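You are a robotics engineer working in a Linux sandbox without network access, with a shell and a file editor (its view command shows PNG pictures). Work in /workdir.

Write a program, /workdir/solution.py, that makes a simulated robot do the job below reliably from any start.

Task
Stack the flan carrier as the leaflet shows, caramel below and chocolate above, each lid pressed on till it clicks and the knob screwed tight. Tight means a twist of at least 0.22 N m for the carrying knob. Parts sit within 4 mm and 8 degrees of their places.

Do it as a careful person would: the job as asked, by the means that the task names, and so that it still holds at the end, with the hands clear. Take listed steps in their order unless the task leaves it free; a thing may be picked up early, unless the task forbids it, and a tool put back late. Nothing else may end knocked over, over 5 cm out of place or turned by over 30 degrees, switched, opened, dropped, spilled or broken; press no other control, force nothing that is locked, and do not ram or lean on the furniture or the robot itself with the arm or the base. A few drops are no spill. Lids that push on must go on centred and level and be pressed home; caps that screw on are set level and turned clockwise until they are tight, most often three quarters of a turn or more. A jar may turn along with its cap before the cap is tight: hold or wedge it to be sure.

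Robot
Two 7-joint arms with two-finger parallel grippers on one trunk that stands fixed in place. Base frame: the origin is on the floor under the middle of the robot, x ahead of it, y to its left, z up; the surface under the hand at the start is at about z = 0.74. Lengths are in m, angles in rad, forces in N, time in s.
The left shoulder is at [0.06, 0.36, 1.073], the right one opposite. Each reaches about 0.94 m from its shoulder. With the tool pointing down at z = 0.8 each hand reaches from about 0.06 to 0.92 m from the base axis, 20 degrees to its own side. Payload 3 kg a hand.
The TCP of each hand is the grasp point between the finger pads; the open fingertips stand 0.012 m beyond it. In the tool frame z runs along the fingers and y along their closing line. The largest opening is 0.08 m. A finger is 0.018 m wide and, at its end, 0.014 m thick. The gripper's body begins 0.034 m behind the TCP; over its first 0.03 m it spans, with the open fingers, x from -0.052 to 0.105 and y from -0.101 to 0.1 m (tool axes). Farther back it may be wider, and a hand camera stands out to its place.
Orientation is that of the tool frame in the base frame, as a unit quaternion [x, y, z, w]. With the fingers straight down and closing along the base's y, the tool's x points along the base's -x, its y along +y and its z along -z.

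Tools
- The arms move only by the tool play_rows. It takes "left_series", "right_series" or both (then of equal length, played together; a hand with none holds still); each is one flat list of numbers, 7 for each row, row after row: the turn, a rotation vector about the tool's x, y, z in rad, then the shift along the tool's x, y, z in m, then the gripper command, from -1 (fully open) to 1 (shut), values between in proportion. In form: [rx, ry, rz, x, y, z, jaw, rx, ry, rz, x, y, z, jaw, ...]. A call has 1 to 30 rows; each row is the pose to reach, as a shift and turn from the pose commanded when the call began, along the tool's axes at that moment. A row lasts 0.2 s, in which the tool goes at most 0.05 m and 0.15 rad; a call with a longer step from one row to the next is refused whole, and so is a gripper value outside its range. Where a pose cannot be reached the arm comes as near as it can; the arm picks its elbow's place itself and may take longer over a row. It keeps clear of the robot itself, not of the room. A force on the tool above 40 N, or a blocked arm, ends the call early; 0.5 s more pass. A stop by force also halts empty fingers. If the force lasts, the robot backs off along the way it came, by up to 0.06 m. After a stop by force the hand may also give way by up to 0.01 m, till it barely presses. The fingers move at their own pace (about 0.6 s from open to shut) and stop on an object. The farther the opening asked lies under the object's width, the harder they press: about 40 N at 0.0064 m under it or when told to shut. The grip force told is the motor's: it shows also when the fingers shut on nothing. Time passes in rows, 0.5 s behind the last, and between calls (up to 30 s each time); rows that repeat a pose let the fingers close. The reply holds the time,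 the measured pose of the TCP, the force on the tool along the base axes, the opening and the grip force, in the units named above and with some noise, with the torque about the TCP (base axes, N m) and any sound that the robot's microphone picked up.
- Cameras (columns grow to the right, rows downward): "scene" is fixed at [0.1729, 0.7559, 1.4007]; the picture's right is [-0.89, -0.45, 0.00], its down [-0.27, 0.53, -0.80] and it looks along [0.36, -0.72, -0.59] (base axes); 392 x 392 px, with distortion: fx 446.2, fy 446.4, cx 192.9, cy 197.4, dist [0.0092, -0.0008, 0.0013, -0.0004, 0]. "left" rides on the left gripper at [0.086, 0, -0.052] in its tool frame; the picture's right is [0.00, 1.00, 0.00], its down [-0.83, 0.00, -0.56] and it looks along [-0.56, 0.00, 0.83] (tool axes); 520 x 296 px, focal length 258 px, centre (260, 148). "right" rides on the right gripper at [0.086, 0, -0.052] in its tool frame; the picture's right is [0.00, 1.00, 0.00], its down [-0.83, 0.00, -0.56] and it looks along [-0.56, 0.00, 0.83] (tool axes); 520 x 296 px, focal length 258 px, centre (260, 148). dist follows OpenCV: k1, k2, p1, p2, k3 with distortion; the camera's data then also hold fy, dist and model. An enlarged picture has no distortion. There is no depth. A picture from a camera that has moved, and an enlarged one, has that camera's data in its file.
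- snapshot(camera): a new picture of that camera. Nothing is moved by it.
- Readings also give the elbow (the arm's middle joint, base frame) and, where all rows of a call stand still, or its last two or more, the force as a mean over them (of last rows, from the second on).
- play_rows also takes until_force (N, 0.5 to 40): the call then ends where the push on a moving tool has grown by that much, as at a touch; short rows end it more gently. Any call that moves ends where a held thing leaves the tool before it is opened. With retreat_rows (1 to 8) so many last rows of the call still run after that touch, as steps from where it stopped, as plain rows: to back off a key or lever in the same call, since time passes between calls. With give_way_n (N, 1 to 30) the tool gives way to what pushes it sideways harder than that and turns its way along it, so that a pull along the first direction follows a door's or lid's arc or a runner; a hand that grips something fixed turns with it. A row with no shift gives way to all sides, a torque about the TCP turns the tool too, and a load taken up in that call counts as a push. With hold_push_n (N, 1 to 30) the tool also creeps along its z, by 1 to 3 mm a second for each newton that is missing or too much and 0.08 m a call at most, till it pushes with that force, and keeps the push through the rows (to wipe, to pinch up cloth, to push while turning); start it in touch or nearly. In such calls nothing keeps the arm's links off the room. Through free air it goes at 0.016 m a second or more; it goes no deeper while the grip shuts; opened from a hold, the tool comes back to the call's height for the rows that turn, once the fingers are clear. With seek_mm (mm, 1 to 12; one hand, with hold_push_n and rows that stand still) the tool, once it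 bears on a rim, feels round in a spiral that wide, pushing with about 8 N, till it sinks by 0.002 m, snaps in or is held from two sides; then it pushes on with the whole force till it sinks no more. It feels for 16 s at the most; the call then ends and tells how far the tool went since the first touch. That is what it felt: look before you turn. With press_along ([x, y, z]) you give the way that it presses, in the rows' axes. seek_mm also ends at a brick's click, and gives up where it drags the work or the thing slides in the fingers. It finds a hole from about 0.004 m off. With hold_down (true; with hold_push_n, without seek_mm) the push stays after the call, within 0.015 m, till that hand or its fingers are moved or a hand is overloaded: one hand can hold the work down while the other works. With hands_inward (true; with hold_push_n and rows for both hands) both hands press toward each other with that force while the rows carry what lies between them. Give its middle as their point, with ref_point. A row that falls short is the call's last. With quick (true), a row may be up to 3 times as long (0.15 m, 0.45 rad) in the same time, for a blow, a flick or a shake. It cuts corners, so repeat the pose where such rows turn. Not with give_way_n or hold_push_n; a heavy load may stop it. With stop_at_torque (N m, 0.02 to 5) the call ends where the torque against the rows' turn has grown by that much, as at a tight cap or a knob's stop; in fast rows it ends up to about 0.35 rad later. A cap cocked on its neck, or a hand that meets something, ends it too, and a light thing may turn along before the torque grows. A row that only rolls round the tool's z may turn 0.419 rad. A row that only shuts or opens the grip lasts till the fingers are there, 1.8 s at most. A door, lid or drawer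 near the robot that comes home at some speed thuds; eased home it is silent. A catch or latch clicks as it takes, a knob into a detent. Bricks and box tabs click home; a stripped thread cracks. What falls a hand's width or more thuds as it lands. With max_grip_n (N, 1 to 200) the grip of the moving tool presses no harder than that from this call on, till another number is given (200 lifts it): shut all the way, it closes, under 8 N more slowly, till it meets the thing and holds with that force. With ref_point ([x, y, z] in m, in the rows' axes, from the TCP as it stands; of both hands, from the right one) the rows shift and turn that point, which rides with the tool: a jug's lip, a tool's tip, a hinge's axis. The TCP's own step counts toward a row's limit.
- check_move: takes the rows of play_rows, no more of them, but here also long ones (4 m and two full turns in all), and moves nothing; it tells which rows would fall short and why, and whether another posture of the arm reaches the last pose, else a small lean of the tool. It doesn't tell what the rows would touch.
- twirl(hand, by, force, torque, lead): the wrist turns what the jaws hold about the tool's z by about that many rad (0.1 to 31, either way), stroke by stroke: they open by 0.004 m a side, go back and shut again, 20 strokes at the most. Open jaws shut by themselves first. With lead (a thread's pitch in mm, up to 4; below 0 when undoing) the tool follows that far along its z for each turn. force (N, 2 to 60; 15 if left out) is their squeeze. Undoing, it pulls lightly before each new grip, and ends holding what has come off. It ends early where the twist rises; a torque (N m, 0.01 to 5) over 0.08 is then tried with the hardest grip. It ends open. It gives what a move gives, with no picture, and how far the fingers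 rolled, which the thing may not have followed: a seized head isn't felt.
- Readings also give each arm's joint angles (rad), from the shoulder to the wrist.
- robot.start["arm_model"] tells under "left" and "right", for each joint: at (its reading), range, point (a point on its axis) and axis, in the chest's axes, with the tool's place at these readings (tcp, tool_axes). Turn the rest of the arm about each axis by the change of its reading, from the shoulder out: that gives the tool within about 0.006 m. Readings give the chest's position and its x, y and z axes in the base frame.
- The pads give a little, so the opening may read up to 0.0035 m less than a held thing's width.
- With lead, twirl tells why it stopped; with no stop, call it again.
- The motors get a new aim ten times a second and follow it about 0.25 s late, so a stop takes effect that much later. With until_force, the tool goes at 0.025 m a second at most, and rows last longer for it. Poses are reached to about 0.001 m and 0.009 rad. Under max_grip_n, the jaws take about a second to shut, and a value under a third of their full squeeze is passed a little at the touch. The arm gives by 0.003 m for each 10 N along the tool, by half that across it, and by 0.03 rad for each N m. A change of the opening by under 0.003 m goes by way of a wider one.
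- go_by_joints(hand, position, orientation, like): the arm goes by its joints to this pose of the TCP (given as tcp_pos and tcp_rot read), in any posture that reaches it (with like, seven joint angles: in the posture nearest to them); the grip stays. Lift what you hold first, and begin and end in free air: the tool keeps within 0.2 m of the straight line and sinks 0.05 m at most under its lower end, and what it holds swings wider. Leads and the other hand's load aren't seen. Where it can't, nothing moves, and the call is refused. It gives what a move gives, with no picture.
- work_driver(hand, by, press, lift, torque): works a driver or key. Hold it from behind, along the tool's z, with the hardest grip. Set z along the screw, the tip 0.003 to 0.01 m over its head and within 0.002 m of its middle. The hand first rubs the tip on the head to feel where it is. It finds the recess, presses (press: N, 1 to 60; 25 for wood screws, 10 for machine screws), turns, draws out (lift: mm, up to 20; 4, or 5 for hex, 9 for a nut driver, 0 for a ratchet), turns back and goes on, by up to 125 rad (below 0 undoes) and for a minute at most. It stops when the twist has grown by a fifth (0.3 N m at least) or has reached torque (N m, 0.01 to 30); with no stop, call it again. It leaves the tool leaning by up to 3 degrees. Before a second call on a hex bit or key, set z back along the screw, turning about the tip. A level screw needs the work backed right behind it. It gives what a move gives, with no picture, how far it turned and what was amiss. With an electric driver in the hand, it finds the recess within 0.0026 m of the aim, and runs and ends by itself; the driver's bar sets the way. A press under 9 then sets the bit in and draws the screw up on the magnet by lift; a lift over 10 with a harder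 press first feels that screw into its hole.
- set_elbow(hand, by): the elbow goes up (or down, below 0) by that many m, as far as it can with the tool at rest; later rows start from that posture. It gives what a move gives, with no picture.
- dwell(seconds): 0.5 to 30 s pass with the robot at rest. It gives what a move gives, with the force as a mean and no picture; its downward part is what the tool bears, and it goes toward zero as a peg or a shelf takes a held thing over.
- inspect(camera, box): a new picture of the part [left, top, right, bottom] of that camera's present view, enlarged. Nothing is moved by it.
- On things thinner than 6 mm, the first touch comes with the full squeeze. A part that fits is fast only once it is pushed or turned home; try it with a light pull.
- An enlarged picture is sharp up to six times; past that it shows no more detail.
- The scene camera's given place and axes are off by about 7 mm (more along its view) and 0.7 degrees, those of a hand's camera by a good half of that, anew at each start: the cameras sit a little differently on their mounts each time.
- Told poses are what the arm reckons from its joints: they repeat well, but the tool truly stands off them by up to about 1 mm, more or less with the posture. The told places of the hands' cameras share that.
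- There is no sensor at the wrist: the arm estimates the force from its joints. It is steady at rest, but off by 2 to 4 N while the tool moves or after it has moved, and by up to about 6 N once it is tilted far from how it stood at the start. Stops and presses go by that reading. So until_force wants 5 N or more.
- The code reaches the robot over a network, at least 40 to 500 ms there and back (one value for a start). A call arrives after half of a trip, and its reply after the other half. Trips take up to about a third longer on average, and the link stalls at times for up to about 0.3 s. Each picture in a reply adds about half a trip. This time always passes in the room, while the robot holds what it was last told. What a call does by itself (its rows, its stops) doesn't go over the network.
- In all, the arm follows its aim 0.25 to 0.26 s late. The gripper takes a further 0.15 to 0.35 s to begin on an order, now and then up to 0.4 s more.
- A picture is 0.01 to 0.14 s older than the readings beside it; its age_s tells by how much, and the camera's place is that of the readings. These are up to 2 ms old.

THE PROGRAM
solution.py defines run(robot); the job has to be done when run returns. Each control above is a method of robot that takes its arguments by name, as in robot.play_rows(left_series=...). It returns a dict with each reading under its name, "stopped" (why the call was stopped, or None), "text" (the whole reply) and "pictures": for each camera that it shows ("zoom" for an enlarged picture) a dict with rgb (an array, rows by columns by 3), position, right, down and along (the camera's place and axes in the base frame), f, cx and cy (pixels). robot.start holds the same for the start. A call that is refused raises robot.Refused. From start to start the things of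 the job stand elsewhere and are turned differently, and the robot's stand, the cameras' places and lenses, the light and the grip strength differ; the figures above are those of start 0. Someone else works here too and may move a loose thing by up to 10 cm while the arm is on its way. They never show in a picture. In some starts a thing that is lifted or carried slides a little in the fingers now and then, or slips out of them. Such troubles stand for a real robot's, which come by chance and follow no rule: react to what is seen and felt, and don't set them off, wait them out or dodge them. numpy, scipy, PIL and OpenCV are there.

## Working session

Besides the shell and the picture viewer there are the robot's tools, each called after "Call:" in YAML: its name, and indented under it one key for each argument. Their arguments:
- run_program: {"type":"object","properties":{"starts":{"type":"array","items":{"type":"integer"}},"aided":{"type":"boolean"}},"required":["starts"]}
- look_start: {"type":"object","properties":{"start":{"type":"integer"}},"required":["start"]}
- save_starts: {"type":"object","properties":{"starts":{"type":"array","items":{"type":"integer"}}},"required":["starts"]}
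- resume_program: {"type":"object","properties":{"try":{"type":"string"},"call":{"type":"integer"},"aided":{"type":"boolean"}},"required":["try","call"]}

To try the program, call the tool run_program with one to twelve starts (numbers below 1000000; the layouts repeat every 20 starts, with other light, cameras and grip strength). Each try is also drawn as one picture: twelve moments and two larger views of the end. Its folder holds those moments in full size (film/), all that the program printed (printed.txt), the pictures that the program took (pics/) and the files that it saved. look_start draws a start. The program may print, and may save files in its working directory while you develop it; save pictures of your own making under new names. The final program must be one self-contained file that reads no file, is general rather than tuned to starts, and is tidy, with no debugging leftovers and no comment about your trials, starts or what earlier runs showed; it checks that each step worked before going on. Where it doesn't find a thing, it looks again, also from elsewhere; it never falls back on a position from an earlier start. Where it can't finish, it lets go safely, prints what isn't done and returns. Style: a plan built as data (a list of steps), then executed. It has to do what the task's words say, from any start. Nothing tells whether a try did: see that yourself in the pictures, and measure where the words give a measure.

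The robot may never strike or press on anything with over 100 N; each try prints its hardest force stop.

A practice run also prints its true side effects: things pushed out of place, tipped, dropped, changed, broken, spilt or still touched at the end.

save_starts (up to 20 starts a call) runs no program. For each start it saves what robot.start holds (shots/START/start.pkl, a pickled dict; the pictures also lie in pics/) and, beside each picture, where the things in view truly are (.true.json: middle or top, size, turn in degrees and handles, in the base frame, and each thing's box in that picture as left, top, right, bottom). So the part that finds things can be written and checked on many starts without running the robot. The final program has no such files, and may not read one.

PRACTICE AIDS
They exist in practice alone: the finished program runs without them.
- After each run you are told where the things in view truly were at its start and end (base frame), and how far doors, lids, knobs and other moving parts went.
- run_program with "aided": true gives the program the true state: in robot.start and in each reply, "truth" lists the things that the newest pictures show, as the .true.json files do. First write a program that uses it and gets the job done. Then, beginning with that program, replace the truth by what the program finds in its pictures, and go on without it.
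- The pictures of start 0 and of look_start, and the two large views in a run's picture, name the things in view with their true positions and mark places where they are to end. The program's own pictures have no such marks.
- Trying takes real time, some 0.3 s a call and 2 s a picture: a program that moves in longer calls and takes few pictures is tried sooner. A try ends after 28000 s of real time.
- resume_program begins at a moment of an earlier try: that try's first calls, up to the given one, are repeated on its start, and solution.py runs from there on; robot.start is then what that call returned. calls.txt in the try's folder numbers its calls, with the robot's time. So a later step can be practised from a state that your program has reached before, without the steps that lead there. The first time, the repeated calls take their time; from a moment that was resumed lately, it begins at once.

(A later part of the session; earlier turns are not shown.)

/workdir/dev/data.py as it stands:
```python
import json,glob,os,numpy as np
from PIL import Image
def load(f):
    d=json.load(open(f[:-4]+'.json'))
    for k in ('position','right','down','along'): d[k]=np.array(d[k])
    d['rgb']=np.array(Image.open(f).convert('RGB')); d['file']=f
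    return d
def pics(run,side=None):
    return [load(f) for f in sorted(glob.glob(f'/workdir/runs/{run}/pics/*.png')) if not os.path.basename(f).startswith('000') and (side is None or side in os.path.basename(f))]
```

```bash
cd /workdir; cat src/e_job.py dev/debug.py dev/build.py
```

```text
# ---------------------------------------------------------------- the job

ROD_TOP = TABLE + BASE.height
LOWEST_OVER_ROD = ROD_TOP - 0.029
PROBES = ((0, 0), (0.0015, 0), (-0.0015, 0), (0, 0.0015), (0, -0.0015), (0.003, 0), (-0.003, 0))

PLAN = [
    Step("thread", SHORT, 0.008),
    Step("thread", RACK, 0.028, 0),
    *[Step("seat", CARAMEL, 0.012, 0, ring) for ring in range(3)],
    *[Step("press", YELLOW, 0.0455, 0, ring) for ring in range(3)],
    Step("thread", LONG, 0.05),
    Step("thread", RACK, 0.09, 1),
    *[Step("seat", CHOCOLATE, 0.074, 1, ring) for ring in range(3)],
    *[Step("press", RED, 0.1075, 1, ring) for ring in range(3)],
    Step("thread", WASHER, 0.112),
    Step("screw", KNOB, 0.12),
]


def level_freedom(kind):
    return "xyc" if kind is RACK else "xy"


class Job:
    """Carries out the steps of the plan."""

    def __init__(self, robot):
        self.robot = robot
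        self.scene = Scene(robot)
        self.last_seen = None

    # ------------------------------------------------------------ taking parts

    def pick(self, kind, placers):
        """Grips a part of a kind, looking for it again on the way; returns the arm."""
        scene = self.scene
        for _ in range(10):
            if not scene.candidates(kind):
                scene.search(kind, scene.base.pos if self.last_seen is None else self.last_seen)
            part = scene.candidates(kind)[0]
            self.last_seen = part.pos
            arm, grip = scene.choose_grip(part, placers)
            arm.set_opening(opening_for(kind))
            scene.travel(arm, grip.at(HOVER))
            view = arm.look()
            scene.loose.remove(part)
            seen = fit(part, [view], level_freedom(kind), others=[scene.base, *scene.stack, *scene.loose])
            log("hover", seen, part, f"cover {coverage(seen, view)[0]:.2f}")  #D
            scene.notice(view)
            if seen.score < 0.4 or coverage(seen, view)[0] < 0.5:
                continue
            scene.loose = [other for other in scene.loose if gap(other.pos, seen.pos) > 0.015]
            grip = replace(grip, pos=grip.pos + seen.pos - part.pos)
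            if self.close_on(arm, seen, grip):
                return arm
            arm.go(arm.pose.at(HOVER))
            scene.loose.append(seen)
        raise Trouble(f"no {kind.name} could be gripped")

    def close_on(self, arm, part, grip):
        """Lowers the fingers round a part, shuts them and measures how it sits in them."""
        kind = part.kind
        if arm.feel(grip.at(HOVER - 0.01), grip) and arm.pos[2] > grip.pos[2] + 0.002:
            log("blocked", arm.pos)  #D
            return False
        seen = fit(part, [arm.look()], level_freedom(kind))
        log("level", seen, part)  #D
        if seen.score < 0.3:
            return False
        arm.settle(replace(grip, pos=grip.pos + seen.pos - part.pos))
        arm.shut()
        if not -0.0045 < arm.width - kind.grip_width < 0.002:
            log("width", arm.width)  #D
            arm.let_go(0.02)
            return False
        held = fit(seen, [arm.look()], level_freedom(kind), (0.003, 0.0012))
        arm.held, arm.lean = held if held.score > 0.3 else seen, grip.tilt
        log("held", held, seen, in_tool(arm), arm.width)  #D
        return True

    def set_down(self, arm, placers):
        """Stands the held part on a free spot of the table."""
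        scene = self.scene
        for _ in range(3):
            pose = scene.free_spot(arm, placers)
            scene.travel(arm, pose.at(HOVER))
            scene.notice(arm.look(), others=[arm.held])
            if gap(scene.free_spot(arm, placers).pos, pose.pos) < 0.01:
                break
        if not arm.feel(pose.raised(0.008), expected=0.006):
            arm.feel(pose.raised(-0.003), step=0.0015, expected=0.012)
        part = replace(arm.held, pos=at_height(arm.held.pos, TABLE), rot=spin(arm.held.yaw), score=20.0)
        arm.let_go()
        scene.loose.append(part)
        arm.go(arm.pose.at(HOVER))
        log("down", part)  #D

    def fetch(self, step):
        """Returns an arm that holds the step's part upright and can reach its place."""
        place = self.scene.place_of(step).pos
        placers = [arm for arm in self.scene.arms if gap(arm.shoulder, place) < 0.76]
        placers = placers or [min(self.scene.arms, key=lambda arm: gap(arm.shoulder, place))]
        for _ in range(4):
            arm = next((arm for arm in self.scene.arms if arm.held), None) or self.pick(step.kind, placers)
            if arm in placers and arm.lean == 0:
                return arm
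            self.set_down(arm, placers)
        raise Trouble(f"the {step.kind.name} could not be brought within reach")

    # ------------------------------------------------------------ finding the place

    def yaw_for(self, arm, step):
        """How the hand is turned at a place: rings in line, and the rod clear of hand and camera."""
        scene = self.scene
        place = scene.place_of(step)
        easiest = arm.azimuth(place.pos) / 2
        if step.kind is RACK:
            goal = scene.yaws[0] if step.tier else scene.facing
            return easiest + wrap(arm.pose.yaw + goal - arm.held.yaw - easiest, TAU / 3)
        if step.ring is None:
            return easiest
        outward = place.yaw + step.ring * TAU / 3
        return min((wrap(outward + rad(angle)) for angle in (144, -144, 32, -32)),
                   key=lambda yaw: abs(yaw - easiest))

    def check_load(self, arm, view):
        """Measures the held part again; tells whether it still sits as it was gripped."""
        held = arm.held
        now = fit(held, [view], level_freedom(held.kind), (0.005, 0.002, 0.0012))
        full = fit(now, [view], level_freedom(held.kind) + "z", (0.002, 0.0012))  #D
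        log("load", now, held, arm.width, "free", full, now)  #D
        if now.score < 0.5 * held.score or gap(now.pos, held.pos) > 0.0022:
            return False
        arm.held = now
        return True

    def hover(self, arm, step, height):
        """Brings the load to a height over its place, and measures both there."""
        scene = self.scene
        for _ in range(4):
            place = scene.place_of(step)
            scene.travel(arm, arm.pose_for(at_height(place.pos, height), self.yaw_for(arm, step)))
            view = arm.look()
            if not self.check_load(arm, view):
                self.set_down(arm, [arm])
                raise Trouble(f"the {step.kind.name} slid in the fingers")
            if not scene.measure_stack(view, [arm.held]):
                scene.find_stack(arm)
            elif gap(scene.place_of(step).pos, place.pos) < 0.006:
                return view
        raise Trouble("the base could not be measured")

    def insert(self, arm, step, point, mouth, end, needed):
        """Lowers the load's underside at a point from the mouth's height to the end's.

        It has to get below the needed height; if it lands on the rim, it tries beside it.
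        """
        yaw = self.yaw_for(arm, step)
        for ahead, aside in PROBES:
            aim = point + spin(yaw) @ [ahead, aside, 0]
            above = arm.pose_for(at_height(aim, mouth + 0.005), yaw)
            if arm.feel(above):
                break
            arm.settle(above)
            log("settled", ((arm.pos - above.pos) * 1000).round(1))  #D
            arm.feel(above.raised(end - mouth - 0.005), step=0.002, expected=min(needed - end, 0.006))
            log("insert", (ahead, aside), ((arm.held.pos - at_height(point, end)) * 1000).round(1), arm.force)  #D
            if arm.held.pos[2] < needed:
                return
            arm.move(arm.pose.at(above.pos[2]))
        raise Trouble(f"the {step.kind.name} would not go on")

    def sits(self, step, view):
        """Whether a view shows a part at its place."""
        scene = self.scene
        place, others = scene.place_of(step), [scene.base, *scene.stack]
        if step.kind is RACK:
            place = fit(replace(place, rot=spin(scene.yaws[0])), [view], "c", (0.014, 0.007, 0.003),
                        others=others)
        freedom = "xy" if step.ring is not None else "zc" if step.kind is RACK else "z"
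        seen = fit(place, [view], freedom, (0.005, 0.003), others=others)
        shown = coverage(seen, view, others)[0]
        log("confirm", seen, place, f"cover {shown:.2f}")  #D
        if seen.score < 0.35 or shown < 0.55 or np.linalg.norm(seen.pos - place.pos) > 0.006:
            return False
        if step.kind is RACK:
            scene.set_yaw(step.tier, seen.yaw)
        return True

    def leave(self, arm, step):
        """Lets go, rises clear of the stack, and books the part once it is seen at its place."""
        arm.let_go()
        above = arm.pose.at(max(ROD_TOP + 0.06, arm.pos[2] + 0.03))
        for yaw in (0, 50, -50):
            arm.go(above, replace(above, yaw=above.yaw + rad(yaw)))
            if self.sits(step, arm.look()):
                self.scene.done.append(step)
                return
        raise Trouble(f"the {step.kind.name} is not at its place")

    # ------------------------------------------------------------ the four actions

    def thread(self, arm, step):
        """Slips a part over the rod and lets it down as far as the hand can follow."""
        scene = self.scene
        self.hover(arm, step, ROD_TOP + 0.025)
        end = max(TABLE + step.height + 0.001, LOWEST_OVER_ROD - (arm.pos[2] - arm.held.pos[2]))
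        self.insert(arm, step, scene.base.pos, ROD_TOP, end, ROD_TOP - 0.012)
        if not scene.measure_stack(arm.look(), [arm.held]) or gap(scene.base.pos, arm.held.pos) > 0.005:
            raise Trouble(f"the {step.kind.name} is not on the rod")
        self.leave(arm, step)

    def seat(self, arm, step):
        """Hangs a cup in its ring, and with it swings the rack into line."""
        scene = self.scene
        z = TABLE + step.height
        self.hover(arm, step, z + 0.085)
        self.insert(arm, step, scene.place_of(step).pos, z + 0.02, z - 0.005, z + 0.005)
        off = (scene.yaws[0] if step.tier else scene.facing) - scene.yaws[step.tier]
        if abs(off) > rad(2):
            log("swing", math.degrees(off))  #D
            here, axis = arm.pose.raised(0.001), scene.base.pos
            arm.play([Pose(axis + spin(angle) @ (here.pos - axis), here.yaw + angle)
                      for angle in [*np.linspace(0, off, 3 + int(abs(off) / 0.05)), off]], until_force=10)
            scene.yaws[step.tier] += arm.pose.yaw - here.yaw
        self.leave(arm, step)

    def press(self, arm, step):
        """Sets a lid on the middle of its cup and presses till it clicks."""
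        scene = self.scene
        z = TABLE + step.height
        view = self.hover(arm, step, z + 0.055)
        cup = next(scene.place_of(other) for other in scene.done
                   if (other.action, other.tier, other.ring) == ("seat", step.tier, step.ring))
        seen = fit(cup, [view], reaches=(0.003, 0.0012), others=[arm.held, scene.base, *scene.stack])
        log("cup", seen, cup, "free", fit(seen, [view], "xyz", (0.002, 0.0012), others=[arm.held, scene.base, *scene.stack]), seen)  #D
        arm.heard = ""
        self.insert(arm, step, (seen if seen.score > 0.4 else cup).pos, z + 0.008, z - 0.005, z + 0.0045)
        for force in (10, 15, 20, 25):
            if "snap" in arm.heard:
                break
            arm.move(arm.pose.raised(-0.006), step=0.0007, until_force=force)
            log("press", force, round((arm.held.pos[2] - z) * 1000, 1), arm.heard)  #D
        if "snap" not in arm.heard:
            raise Trouble(f"the {step.kind.name} did not click")
        self.leave(arm, step)

    def screw(self, arm, step):
        """Sets the knob on the thread, spins it down, and tightens it while pressing the base still."""
        scene = self.scene
        z = TABLE + step.height
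        self.hover(arm, step, ROD_TOP + 0.025)
        self.insert(arm, step, scene.base.pos, ROD_TOP, z, ROD_TOP - 0.006)
        home = arm.pos[2] - (arm.held.pos[2] - z)
        arm.held = None
        for _ in range(5):
            reply = arm.read(self.robot.twirl(hand=arm.side, by=25, force=20, torque=0.3, lead=1.25))
            log("twirl", reply["fingers rolled"], reply["stopped"], round((arm.pos[2] - home) * 1000, 1))  #D
            if reply["stopped"] and arm.pos[2] < home + 0.002:
                break
        else:
            raise Trouble("the knob did not run down its thread")
        arm.move(arm.pose)
        self.tighten(arm)
        self.leave(arm, step)

    def tighten(self, arm):
        arm.shut()
        arm.feel(arm.pose.raised(-0.005), step=0.001, expected=0.006)
        arm.stay(10, hold_push_n=18, hold_down=True)
        rest = arm.read(self.robot.dwell(seconds=2)) and arm.torque[2]
        twists = []
        for _ in range(12):
            arm.play_rows([0, 0, 0.02, 0, 0, 0, 1] + [0, 0, 0.04, 0, 0, 0, 1] * 5,
                          hold_push_n=18, hold_down=True)
            twists.append(arm.torque[2] - rest)
            log("twist", round(twists[-1], 2), round(rest, 2))  #D
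            if len(twists) > 1 and min(twists[-2:]) > 0.33:
                return
        raise Trouble("the knob did not get tight")

    # ------------------------------------------------------------ running the plan

    def carry_out(self, step):
        """Does one step, beginning it afresh after a mishap."""
        for attempt in range(5, 0, -1):
            log("==", step.kind.name, step.ring)  #D
            try:
                getattr(self, step.action)(self.fetch(step), step)
                return
            except (Trouble, self.robot.Refused) as trouble:
                print(f"{step.kind.name}: {trouble}")
                if attempt == 1:
                    raise

    def finish(self):
        """Puts down what is still held and takes both hands away."""
        for arm in self.scene.arms:
            if arm.held:
                self.set_down(arm, self.scene.arms)
            arm.set_opening(0.08)
            self.scene.park(arm)


def run(robot):
    job = Job(robot)
    try:
        job.scene.survey()
        for step in PLAN:
            job.carry_out(step)
    except (Trouble, robot.Refused) as trouble:
        print("Stopped:", trouble)
    job.finish()
    left = PLAN[len(job.scene.done):]
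    print("Not done: " + ", ".join(step.kind.name for step in left) if left else "The carrier is stacked.")
    summary(job)  #D

# ---- development aids
import time as _time
_T = {"truth": [], "t": 0.0, "calls": 0, "t0": _time.time()}
def _fmt(x):
    if isinstance(x, np.ndarray): return str(np.round(x, 4).tolist())
    return str(x)
def _true(p):
    best = None
    for t in _T["truth"]:
        c = np.array(t["centre"], float)
        if "rack" in t["name"] and "cup rack" in t["name"]: c = c + 0.012 * heading(rad(t["yaw"] + 90))
        w = {"base": "base", "short spacer": "short", "long spacer": "long", "rack": "rack", "caramel cup": "caramel", "chocolate cup": "chocolate", "yellow lid": "lid", "red lid": "lid", "washer": "washer", "knob": "knob"}[p.kind.name]
        if w in t["name"] and gap(c, p.pos) < 0.015 and abs(t["foot_top_z"][0] - p.pos[2]) < 0.02:
            best = f" T({(p.pos[0]-c[0])*1e3:.1f},{(p.pos[1]-c[1])*1e3:.1f},{(p.pos[2]-t['foot_top_z'][0])*1e3:.1f})" + (f"y{t['yaw']}" if p.kind is RACK else "") + (f"tilt{t['tilt']}" if t["tilt"] else "")
    return best or ""
def log(*items):
    out, prev = [], None
    for x in items:
        if isinstance(x, Part):
            if prev is None:
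                out.append(f"{x.kind.name}@{x.pos[0]:.4f},{x.pos[1]:.4f},{x.pos[2]:.4f} s{x.score:.2f}" + (f" y{math.degrees(wrap(x.yaw-math.pi, TAU/3)):.1f}" if x.kind is RACK else "") + _true(x)); prev = x
            else:
                d = (prev.pos - x.pos) * 1e3; out.append(f"d({d[0]:.1f},{d[1]:.1f},{d[2]:.1f})" + (f" dy{math.degrees(wrap(prev.yaw-x.yaw)):.1f}" if x.kind is RACK else "")); prev = None
        else: out.append(_fmt(x))
    out = [o.replace(",0.7400", "") for o in out]
    _T.setdefault("log", []).append(f"[{_T['calls']} {_T['t']:.0f} {_time.time()-_T['t0']:.0f}] " + " ".join(out))
    open("log.txt", "w").write("\n".join(_T["log"]) + "\n")
def in_tool(arm): return (arm.rot.T @ (arm.held.pos - arm.pos) * 1e3).round(1)
def traced(reply):
    _T["calls"] += 1
    if "truth" in reply and reply.get("pictures"): _T["truth"] = reply["truth"]
    return reply
def trace(arm, reply):
    if reply["t"] == 0: return
    _T["calls"] += 1; _T["t"] = reply["t"]
    extra = [l[:160] for l in reply["text"].split("\n") if l and not l.startswith(("stops so", "t:", "left_", "right_", "chest", "left joints", "right joints", "truth")) and "changed by as much as was asked" not in l]
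    if extra: log("   !", arm.side, arm.pos, extra)
def report(scene):
    log("lens", [((a.lens.shift*1e3).round(1).tolist(), np.degrees(a.lens.twist).round(2).tolist()) for a in scene.arms], "facing", round(math.degrees(scene.facing), 1), "cloud", len(scene.cloud))
    log("base", scene.base)
    log("loose", " ".join(f"{p.kind.name}@{p.pos[0]:.3f},{p.pos[1]:.3f}:{p.score:.1f}" for p in scene.loose))
    np.save("cloud.npy", scene.cloud)
def summary(job):
    log("end", np.degrees(np.array(job.scene.yaws) - math.pi).round(1), f"real {_time.time()-_T['t0']:.0f}s cpu {_time.process_time():.0f}s")
import sys,glob,re
final='final' in sys.argv
text='\n'.join(open(f).read().rstrip('\n')+'\n\n' for f in sorted(glob.glob('/workdir/src/*.py'))).rstrip('\n')+'\n'
if final:
    text=''.join(l for l in text.splitlines(True) if not l.rstrip().endswith('#D'))
    text=re.sub(r'traced\((self\.robot\.\w+\([^()]*\))\)',r'\1',text)
else: text+=open('/workdir/dev/debug.py').read()
open('/workdir/solution.py','w').write(text); compile(text,'solution.py','exec'); print(len(text.splitlines()),'lines')
```

```bash
cd /workdir; cat src/b_vision.py; cat dev/ov.py
```

```text
# ---------------------------------------------------------------- pictures

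# Per colour: hue range, least saturation, brightness range (1 is the table's), and
# the mix of red, green and blue that falls off across the part's outline.
COLOURS = {
    "red": ((-22, 18), 0.35, (0.47, 9), (1, -1, 0)),
    "caramel": ((22, 39), 0.5, (0.45, 9), (1, 0, -1)),
    "yellow": ((36, 60), 0.36, (0.45, 9), (0.5, 0.5, -1)),
    "green": ((75, 165), 0.25, (0.2, 9), (-0.5, 1, -0.5)),
    "blue": ((205, 250), 0.3, (0.2, 1.45), (-0.7, -0.3, 1)),
    "chocolate": ((-45, 30), 0.17, (0, 0.6), (-0.2, -0.4, -0.4)),
    "black": ((-60, 300), 0.0, (0, 0.55), (-0.33, -0.33, -0.33)),
}


class Lens:
    """What has been learnt about one hand camera: its colour cast and its mounting."""

    def __init__(self):
        self.white = None
        self.shift = np.zeros(3)
        self.twist = np.zeros(3)

    def balance(self, pictures):
        """Takes the commonest light colour, the table's, as white."""
        pixels = np.concatenate([p["rgb"][40:200:4, 120:400:4].reshape(-1, 3) for p in pictures])
        light = pixels.mean(1)
        low, high = np.percentile(light, (50, 90))
        self.white = np.median(pixels[(light >= low) & (light <= high)], 0)


class View:
    """One picture with its camera and the fingers that stand in it."""

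    def __init__(self, picture, lens, fingers=()):
        self.lens, self.fingers = lens, fingers
        self.rgb = (picture["rgb"] / lens.white).astype(np.float32)
        self.height, self.width = self.rgb.shape[:2]
        self.told_eye = np.array(picture["position"], float)
        told = np.array([picture["right"], picture["down"], picture["along"]], float)
        self.told_axes = Rotation.from_matrix(told).as_matrix()
        self.f = float(picture["f"])
        self.centre = np.array([picture["cx"], picture["cy"]], float) - 0.5
        self.masks = {}
        self.remount()

    def remount(self):
        self.eye = self.told_eye + self.lens.shift @ self.told_axes
        self.axes = turn(self.lens.twist) @ self.told_axes

    def project(self, points):
        local = (points - self.eye) @ self.axes.T
        return self.centre + self.f * local[..., :2] / np.maximum(local[..., 2:], 1e-3)

    def rays(self, pixels):
        flat = (pixels - self.centre) / self.f
        return np.concatenate([flat, np.ones_like(flat[..., :1])], -1) @ self.axes

    def on_level(self, pixel, z):
        ray = self.rays(np.asarray(pixel, float))
        return self.eye + ray * (z - self.eye[2]) / min(ray[2], -1e-3)

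    def scale(self, point):
        """Pixels per metre at a point."""
        return self.f / max((point - self.eye) @ self.axes[2], 0.02)

    def inside(self, pixels, border=2):
        return ((pixels >= border) & (pixels < [self.width - border, self.height - border])).all(-1)

    def sample(self, image, pixels):
        return cv2.remap(image, pixels.astype(np.float32), None, cv2.INTER_LINEAR,
                         borderMode=cv2.BORDER_REPLICATE)

    def mask(self, colour):
        if colour not in self.masks:
            hue, saturation, value = cv2.split(
                cv2.cvtColor(cv2.GaussianBlur(self.rgb, (0, 0), 0.7), cv2.COLOR_RGB2HSV))
            hue = (hue + 60) % 360 - 60
            shade = cv2.morphologyEx(value, cv2.MORPH_CLOSE, np.ones((45, 45)))
            value /= cv2.blur(shade, (15, 15)).clip(0.6, 1.0)
            hues, least, values, _ = COLOURS[colour]
            found = ((hue >= hues[0]) & (hue <= hues[1]) & (saturation >= least)
                     & (value >= values[0]) & (value <= values[1]))
            if colour == "black":
                found &= saturation * value < 0.14
            self.masks[colour] = found.astype(np.float32)
        return self.masks[colour]


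# ---------------------------------------------------------------- fitting outlines

def solids(kind, whole=False):
    """A part's bodies as (centre, outer radius, inner radius, bottom, top).

    A cup is known by its flan alone; whole asks for the steel round it too.
    """
    if whole and kind.drums is CUP_DRUMS:
        return [(np.zeros(3), kind.radius, 0.0, 0.0, kind.height)]
    bodies = [(np.zeros(3), r, 0.0, low, high) for r, low, high in kind.drums]
    if kind is RACK:
        bodies += [(centre, *RING) for centre in circle(RING_OFFSET, 3)]
    return bodies


def hits(part, eye, rays, limit=1e3, whole=False):
    """Which rays from the eye meet the part within limit times their length."""
    start, rays = (eye - part.pos) @ part.rot, rays @ part.rot
    fall = np.where(np.abs(rays[:, 2]) < 1e-6, 1e-6, rays[:, 2])
    met = np.zeros(len(rays), bool)
    for centre, outer, inner, low, high in solids(part.kind, whole):
        enter, leave = np.sort([(z - start[2]) / fall for z in (low, high)], 0).clip(0, limit)
        a, b = [(start - centre)[:2] + rays[:, :2] * t[:, None] for t in (enter, leave)]
        share = np.clip(-(a * (b - a)).sum(1) / (((b - a) ** 2).sum(1) + 1e-12), 0, 1)
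        nearest = np.linalg.norm(a + (b - a) * share[:, None], axis=1)
        farthest = np.maximum(np.linalg.norm(a, axis=1), np.linalg.norm(b, axis=1))
        met |= (enter < leave) & (nearest < outer) & (farthest > inner)
    return met


def outline(part, view, others=()):
    """The points of a part's silhouette that nothing hides, their pixels and outward normals."""
    eye = (view.eye - part.pos) @ part.rot
    points, outward, along = [], [], []
    for centre, outer, inner, low, high in solids(part.kind):
        to_eye = eye - centre
        bearing = math.atan2(to_eye[1], to_eye[0])
        half = math.acos(min(1.0, outer / max(math.hypot(*to_eye[:2]), 1e-6)))
        angles = np.linspace(-math.pi, math.pi, int(24 + outer * 1200), endpoint=False)
        radial = np.stack([np.cos(bearing + angles), np.sin(bearing + angles), 0 * angles], 1)
        rims = [(outer, 1, np.where(np.abs(angles) < half, low, high))]
        if inner:
            rims.append((inner, -1, np.where(np.abs(angles) < half, high, low)))
        for radius, sign, z in rims:
            points.append(centre + radius * radial + np.outer(z, UP))
            outward.append(sign * radial)
            along.append(np.cross(UP, radial))
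        z = np.arange(low + 0.0015, high - 0.001, 0.002)
        for side in (-half, half) if half > 0.3 else ():
            points.append(centre + outer * heading(bearing + side) + np.outer(z, UP))
            outward.append(np.tile(heading(bearing + side), (len(z), 1)))
            along.append(np.tile(UP, (len(z), 1)))
    points, outward, along = (np.concatenate(v) @ part.rot.T for v in (points, outward, along))
    points += part.pos
    pixels = view.project(points)
    tangent, out = [view.project(points + 1e-4 * d) - pixels for d in (along, outward)]
    normals = tangent[:, ::-1] * [1, -1] / (np.linalg.norm(tangent, axis=1)[:, None] + 1e-12)
    normals *= np.sign((normals * out).sum(1))[:, None]
    keep = view.inside(pixels)
    beside = view.rays(pixels + normals * 0.0008 * view.scale(part.pos))
    single = part.kind is BASE or len(solids(part.kind)) == 1
    for body in view.fingers if single else (part, *view.fingers):
        keep &= ~hits(body, view.eye, beside)
    for other in others:
        if other.kind is not part.kind or np.linalg.norm(other.pos - part.pos) > 0.02:
            keep &= ~hits(other, view.eye, points - view.eye, 0.99, True)
    return points[keep], pixels[keep], normals[keep]


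def find_edges(view, colour, pixels, normals, reach):
    """Per outline point, how far along its normal the edge lies, and whether there is one."""
    steps = np.arange(-reach - 2, reach + 2.01, 0.5)
    across = normals[:, ::-1] * [1, -1]
    lines = pixels[:, None] + steps[None, :, None] * normals[:, None]
    left, middle, right = (view.sample(view.rgb, lines + k * across[:, None]) for k in (-1, 0, 1))
    profile = (left + middle + right) / 3
    if colour not in ("steel", "black", "chocolate"):
        profile /= profile.mean(2, keepdims=True) * 0.8 + 0.2
    slope = ndimage.gaussian_filter1d(profile, 1.6, axis=1, order=1) * 2
    favour = np.exp(-0.5 * (steps / reach) ** 2) * (np.abs(steps) <= reach)
    if colour == "steel":
        crossing = ndimage.gaussian_filter1d(left - right, 1.6, axis=1)
        strength = np.linalg.norm(slope, axis=2) - np.linalg.norm(crossing, axis=2)
        least = 0.015
    else:
        strength, least = -slope @ np.array(COLOURS[colour][3]), 0.02
        favour = favour * (0.15 + view.sample(view.mask(colour), lines - 2 * normals[:, None]))
    best = np.argmax(strength * favour, 1).clip(1, len(steps) - 2)
    rows = np.arange(len(best))
    for _ in range(3):
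        rise = strength[rows, best + 1] - strength[rows, best - 1]
        peak = strength[rows, best] >= np.maximum(strength[rows, best + 1], strength[rows, best - 1])
        best = np.where(peak, best, best + np.sign(rise).astype(int)).clip(1, len(steps) - 2)
    inner, top, outer = (strength[rows, best + k] for k in (-1, 0, 1))
    offset = steps[best] + 0.25 * (inner - outer) / np.minimum(inner - 2 * top + outer, -1e-9)
    return offset, (top > least) & (top >= inner) & (top >= outer)


def fit(part, views, freedom="xy", reaches=(0.006, 0.003, 0.0012), riders=(), others=()):
    """Moves a part till its outline lies on the edges in the views.

    freedom names what may change: shifts x, y, z and turns a, b, c about those axes.
    Riders move with the part and are fitted too; others only hide it. The outline
    may swell or shrink a little, as blur and light make it seem to.
    Edges are sought within each reach in turn. The score is the share of the outline
    that edges confirm to within half the last reach.
    """
    free = ["xyzabc".index(letter) for letter in freedom]
    first = part
    for reach in reaches:
        group = [part] + [rider.follow(first, part) for rider in riders]
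        found, total = [], 0
        for view in views:
            for member in group:
                points, pixels, normals = outline(member, view, [*group, *others])
                if len(points):
                    scale = view.scale(member.middle)
                    offset, good = find_edges(view, member.kind.colour, pixels, normals,
                                              max(reach * scale, 3.0))
                    edges = pixels + offset[:, None] * normals
                    found.append((view, points[good] - part.pos, edges[good], normals[good],
                                  max(reaches[-1] / 4 * scale, 0.5)))
                    total += len(points)
        if sum(len(entry[1]) for entry in found) < 8:
            return replace(part, score=0.0)

        def motion(values):
            change = np.zeros(6)
            change[free] = values[1:]
            return part.pos + change[:3] / 1000, turn(change[3:] / 30)

        def misses(values):
            pos, rot = motion(values)
            swell = 1.5 * math.tanh(values[0])
            return np.concatenate([np.full(6, values[0] / 2)] + [
                ((view.project(pos + points @ rot.T) - edges) * normals).sum(1) / noise + swell
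                for view, points, edges, normals, noise in found])

        result = least_squares(misses, np.zeros(1 + len(free)), loss="cauchy",
                               f_scale=max(1.0, reach * 500), max_nfev=15, ftol=1e-4)
        pos, rot = motion(result.x)
        part = Part(part.kind, pos, rot @ part.rot, np.sum(np.abs(result.fun[6:]) < 2) / total)
    return part


def coverage(part, view, others=()):
    """The share of the part's unhidden silhouette that shows its colour, and that area."""
    _, pixels, _ = outline(part, view)
    if len(pixels) < 8:
        return 0.0, 0.0
    low, high = pixels.min(0), pixels.max(0)
    grid = np.stack(np.meshgrid(*np.linspace(low, high, 40).T), -1)
    rays = view.rays(grid.reshape(-1, 2)) * view.f / view.scale(part.middle)
    within = hits(part, view.eye, rays)
    for other in (*others, *view.fingers):
        within &= ~hits(other, view.eye, rays, 0.9, True)
    if not within.any():
        return 0.0, 0.0
    shown = view.sample(view.mask(part.kind.colour), grid).ravel()[within].mean()
    return shown, within.mean() * np.prod(high - low)


def peaks(votes):
    """The indices of the few highest summits of a map."""
    summits = votes == ndimage.maximum_filter(votes, 7)
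    return [tuple(index) for index in np.argwhere(summits)[np.argsort(-votes[summits])[:4]]]


def level_grid(centre, span, cell):
    steps = np.arange(-span, span + cell / 2, cell)
    x, y = np.meshgrid(steps, steps)
    return centre + np.stack([x, y, 0 * x], -1)


def rack_matches(rack, view, riders=(), span=0.0):
    """Poses within span of a rack in which it and its riders lie best on their colours."""
    grid = level_grid(rack.pos, span, 0.005)
    turns = [spin(rad(angle)) for angle in range(-60, 60, 4)]
    votes = np.zeros((len(turns), *grid.shape[:2]))
    for part in (rack, *riders):
        marks = np.concatenate([centre + circle(outer - 0.0025, 16) + high * UP
                                for centre, outer, _, _, high in solids(part.kind)])
        marks = part.pos - rack.pos + marks @ part.rot.T
        mask = cv2.GaussianBlur(view.mask(part.kind.colour), (0, 0), 0.003 * view.scale(part.pos))
        for vote, rot in zip(votes, turns):
            pixels = view.project(grid.reshape(-1, 1, 3) + marks @ rot.T)
            vote += view.sample(mask, pixels).sum(1).reshape(vote.shape)
    return [Part(RACK, grid[index], turns[votes.argmax(0)[index]] @ rack.rot)
            for index in peaks(votes.max(0))]


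def detect(view, kind, z=TABLE):
    """All parts of one kind that stand upright at height z in a view."""
    found = []
    count, _, stats, centres = cv2.connectedComponentsWithStats(
        (view.mask(kind.colour) > 0).astype(np.uint8))
    for label in range(1, count):
        area = stats[label, cv2.CC_STAT_AREA]
        if area < 20:
            continue
        part = Part(kind, np.zeros(3))
        part.pos = at_height(view.on_level(centres[label], z + part.middle[2]), z)
        if gap(part.pos, view.eye) > 0.8:
            continue
        rough = area / view.scale(part.pos) ** 2 / (kind.radius * (kind.radius + kind.height / 2))
        if not (0.1 if kind is RACK else 0.5) < rough < 6:
            continue
        if kind is RACK:
            part = rack_matches(part, view)[0]
        if not 0.5 < area / (coverage(part, view)[1] + 1) < 1.8:
            continue
        part = fit(part, [view], "xyc" if kind is RACK else "xy")
        shown, expected = coverage(part, view)
        part.score *= shown * min(1.0, 1.25 * expected / area)
        if part.score > 0.4 and view.inside(view.project(part.middle), 6):
            found.append(part)
    return found


def plate_map(view, grid):
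    """How well a circle of the base plate's size fits round each point of a level grid."""
    cell = gap(grid[0, 0], grid[0, 1])
    pixels = view.project(grid)
    image = cv2.GaussianBlur(view.sample(view.rgb, pixels), (0, 0), 0.8)
    slope = cv2.Sobel(image, cv2.CV_32F, 1, 0) + 1j * cv2.Sobel(image, cv2.CV_32F, 0, 1)
    square = (slope ** 2).sum(2)
    square *= view.inside(pixels, 4) / (np.abs(square) + 0.05)
    span = np.arange(-int(BASE.radius / cell) - 3, int(BASE.radius / cell) + 4) * cell
    offset = span[None] + 1j * span[:, None]
    ring = np.exp(-0.5 * ((np.abs(offset) - BASE.radius) / cell) ** 2)
    ring = ring / ring.sum() * np.exp(2j * np.angle(offset))
    return sum(cv2.filter2D(np.float32(a), -1, np.float32(b), borderType=cv2.BORDER_CONSTANT)
               for a, b in ((square.real, ring.real), (square.imag, ring.imag)))


def plate_matches(views, around, span):
    """The likeliest places of the bare base within span of a point."""
    grid = level_grid(at_height(around, TABLE + 0.008), span + BASE.radius, 0.0025)
    votes = sum(np.maximum(plate_map(view, grid), 0) ** 2 for view in views)
    return [Part(BASE, at_height(grid[index], TABLE)) for index in peaks(ndimage.gaussian_filter(votes, 1))]


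def gather(views, kinds):
    """Joins the sightings of all views into parts; returns each with its sightings."""
    groups = []
    for view in views:
        for kind in kinds:
            for part in detect(view, kind):
                for group in groups:
                    if group[0][1].kind is kind and gap(group[0][1].pos, part.pos) < 0.02:
                        group.append((view, part))
                        break
                else:
                    groups.append([(view, part)])
    joined = []
    for group in groups:
        centre = np.median([part.pos for _, part in group], 0)
        group = [(view, part) for view, part in group if gap(part.pos, centre) < 0.014]
        if group:
            best = max((part for _, part in group), key=lambda part: part.score)
            weight = sum(part.score ** 3 for _, part in group)
            joined.append((Part(best.kind, centre, best.rot, weight), group))
    joined.sort(key=lambda entry: -entry[0].score)
    kept = []
    for part, group in joined:
        if all(gap(part.pos, other.pos) > 0.03 for other, _ in kept):
            kept.append((part, group))
    return kept


def calibrate(lenses, sightings):
    """Finds how the cameras sit on their mounts from parts seen in several views."""
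    sightings = [group for group in sightings if len(group) > 2]
    views = list({id(view): view for group in sightings for view, _ in group}.values())
    for _ in range(2):
        seen = [(views.index(view), n, part.middle[2], *view.project(part.middle))
                for n, group in enumerate(sightings) for view, part in group]
        seen = np.array(seen)
        which, spot = seen[:, 0].astype(int), seen[:, 1].astype(int)

        def misses(values):
            for lens, mount in zip(lenses, values[:6 * len(lenses)].reshape(-1, 6)):
                lens.shift, lens.twist = mount[:3] / 1000, mount[3:] / 500
            points = np.c_[values[6 * len(lenses):].reshape(-1, 2)[spot] / 1000, seen[:, 2]]
            result = np.zeros((len(seen), 2))
            for n, view in enumerate(views):
                view.remount()
                result[which == n] = view.project(points[which == n]) - seen[which == n, 3:]
            return np.r_[result.ravel() / 0.5, values[:6 * len(lenses)] / 8]

        first = np.concatenate([np.r_[lens.shift * 1000, lens.twist * 500] for lens in lenses]
                               + [np.median([p.pos[:2] for _, p in group], 0) * 1000
                                  for group in sightings])
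        misses(least_squares(misses, first, loss="soft_l1", max_nfev=40).x)
        spots = [np.median([view.on_level(pixel, z) for view, z, pixel in
                            ((views[int(r[0])], r[2], r[3:]) for r in seen[spot == n])], 0)
                 for n in range(len(sightings))]
        sightings = [[(view, fit(Part(part.kind, at_height(centre, TABLE), part.rot), [view],
                                 "xyc" if part.kind is RACK else "xy", (0.004, 0.0015)))
                      for view, part in group] for centre, group in zip(spots, sightings)]
    return sightings



def stereo(first, second):
    """Points of whatever two views from side by side both show."""
    if (second.eye - first.eye) @ first.axes[0] < 0:
        first, second = second, first
    baseline = np.linalg.norm(second.eye - first.eye)
    right = (second.eye - first.eye) / baseline
    down = np.cross(first.axes[2], right)
    u, v = np.meshgrid(np.arange(-128, first.width + 128), np.arange(first.height))
    flat = (np.stack([u, v], -1) - first.centre) / first.f
    rays = flat @ [right, down] + np.cross(right, down)
    pixels = [view.project(view.eye + rays) for view in (first, second)]
    one, two = [(view.sample(view.rgb, grid) * 150).clip(0, 255).astype(np.uint8)
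                for view, grid in zip((first, second), pixels)]
    matcher = cv2.StereoSGBM_create(0, 128, 5, 600, 2400, 1, 0, 12, 60, 1)
    shift = matcher.compute(one, two) / 16
    back = matcher.compute(cv2.flip(two, 1), cv2.flip(one, 1))[:, ::-1] / 16
    match = (u + 128 - np.rint(shift).astype(int)).clip(0, u.shape[1] - 1)
    slope = cv2.Sobel(cv2.GaussianBlur(np.float32(one), (0, 0), 1), cv2.CV_32F, 1, 0)
    good = ((shift > 12) & (np.abs(back[v, match] - shift) < 1)
            & (np.linalg.norm(slope, axis=2) > 20)
            & first.inside(pixels[0], 4) & second.inside(pixels[1][v, match], 4))
    return first.eye + rays[good] * (first.f * baseline / shift[good])[:, None]


def standing(points, cell=0.008):
    """Thins stereo points to one per cell, keeping only what rises from the table."""
    corner = np.array([0.1, -1.0, TABLE + 0.022])
    counts, _ = np.histogramdd((points - corner) / cell,
                               [np.arange(n + 1) for n in (140, 250, 42)])
    filled = counts >= 3
    labels, _ = ndimage.label(ndimage.binary_dilation(filled, iterations=2))
    return corner + (np.argwhere(filled & np.isin(labels, labels[:, :, :3])) + 0.5) * cell

import sys; sys.path.insert(0,'/workdir/dev')
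from data import *
import glob as _g
for f in sorted(_g.glob('/workdir/src/[a-d]*.py')): exec(open(f).read())
def log(*a): pass
def pic(run,n):
    return load(_g.glob(f'/workdir/runs/{run}/pics/{n:03d}_*.png')[0])
def draw(view,parts,others=(),k=2):
    im=cv2.resize((view.rgb*170).clip(0,255).astype(np.uint8),None,fx=k,fy=k,interpolation=cv2.INTER_CUBIC)
    for p in parts:
        _,px,n=outline(p,view,[*parts,*others])
        if not len(px): continue
        off,good=find_edges(view,p.kind.colour,px,n,max(0.0012*view.scale(p.middle),2))
        for q,o,g in zip(px,off,good):
            ok=g and abs(o)<2*max(0.0003*view.scale(p.middle),0.5)
            cv2.circle(im,tuple(np.int32((q+0.5)*k*16-8)),12,(0,255,0) if ok else (255,0,255),-1,cv2.LINE_AA,4)
    return im[::-1,::-1]
def save(ims,cols,f='/tmp/m.png'):
    while len(ims)%cols: ims.append(np.zeros_like(ims[0]))
    Image.fromarray(np.vstack([np.hstack(ims[i:i+cols]) for i in range(0,len(ims),cols)])).save(f)
def tool(view):
    "TCP pose from the camera's told place"
    C=np.array([[0,1,0],[-0.8278,0,-0.561],[-0.561,0,0.8278]])
    R=view.told_axes.T@C
    return view.told_eye-R@[0.086,0,-0.052],R
def fingers(view,w):
    p,R=tool(view); view.fingers=[Part(FINGER,p+R@[0,y*(w/2+0.007),0.013],R@DOWN) for y in (-1,1)]
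    return view
def shot(run,call):
    calls=[int(l.split()[0]) for l in open(f'/workdir/runs/{run}/calls.txt') if 'snapshot' in l]
    files=sorted(f for f in _g.glob(f'/workdir/runs/{run}/pics/*.png') if not f.split('/')[-1].startswith('000'))
    files.sort(key=lambda f:int(f.split('/')[-1].split('_')[0]))
    return load(files[max(i for i,c in enumerate(calls) if c<=call)])
def lenses_of(run):
    import re
    m=eval(re.search(r'lens (\[.*\]) facing',open(f'/workdir/runs/{run}/log.txt').read()).group(1)); L={}
    for side,(s,t) in zip(('left','right'),m):
        L[side]=Lens(); L[side].balance(pics(run,side)[:11 if side=='left' else 7]); L[side].shift=np.array(s)/1e3; L[side].twist=np.radians(t)
    return L
def view_at(run,L,call,w):
    p=shot(run,call); return fingers(View(p,L['left' if 'left' in p['file'] else 'right']),w)
exec(open('/workdir/src/e_job.py').read().split('class Job')[0])
def scene_with(n,pos,yaws):
    s=Scene.__new__(Scene); s.base=Part(BASE,np.array([*pos,0.74])); s.done=PLAN[:n]; s.yaws=[math.pi+rad(y) for y in yaws]; s.facing=math.pi; return s
```

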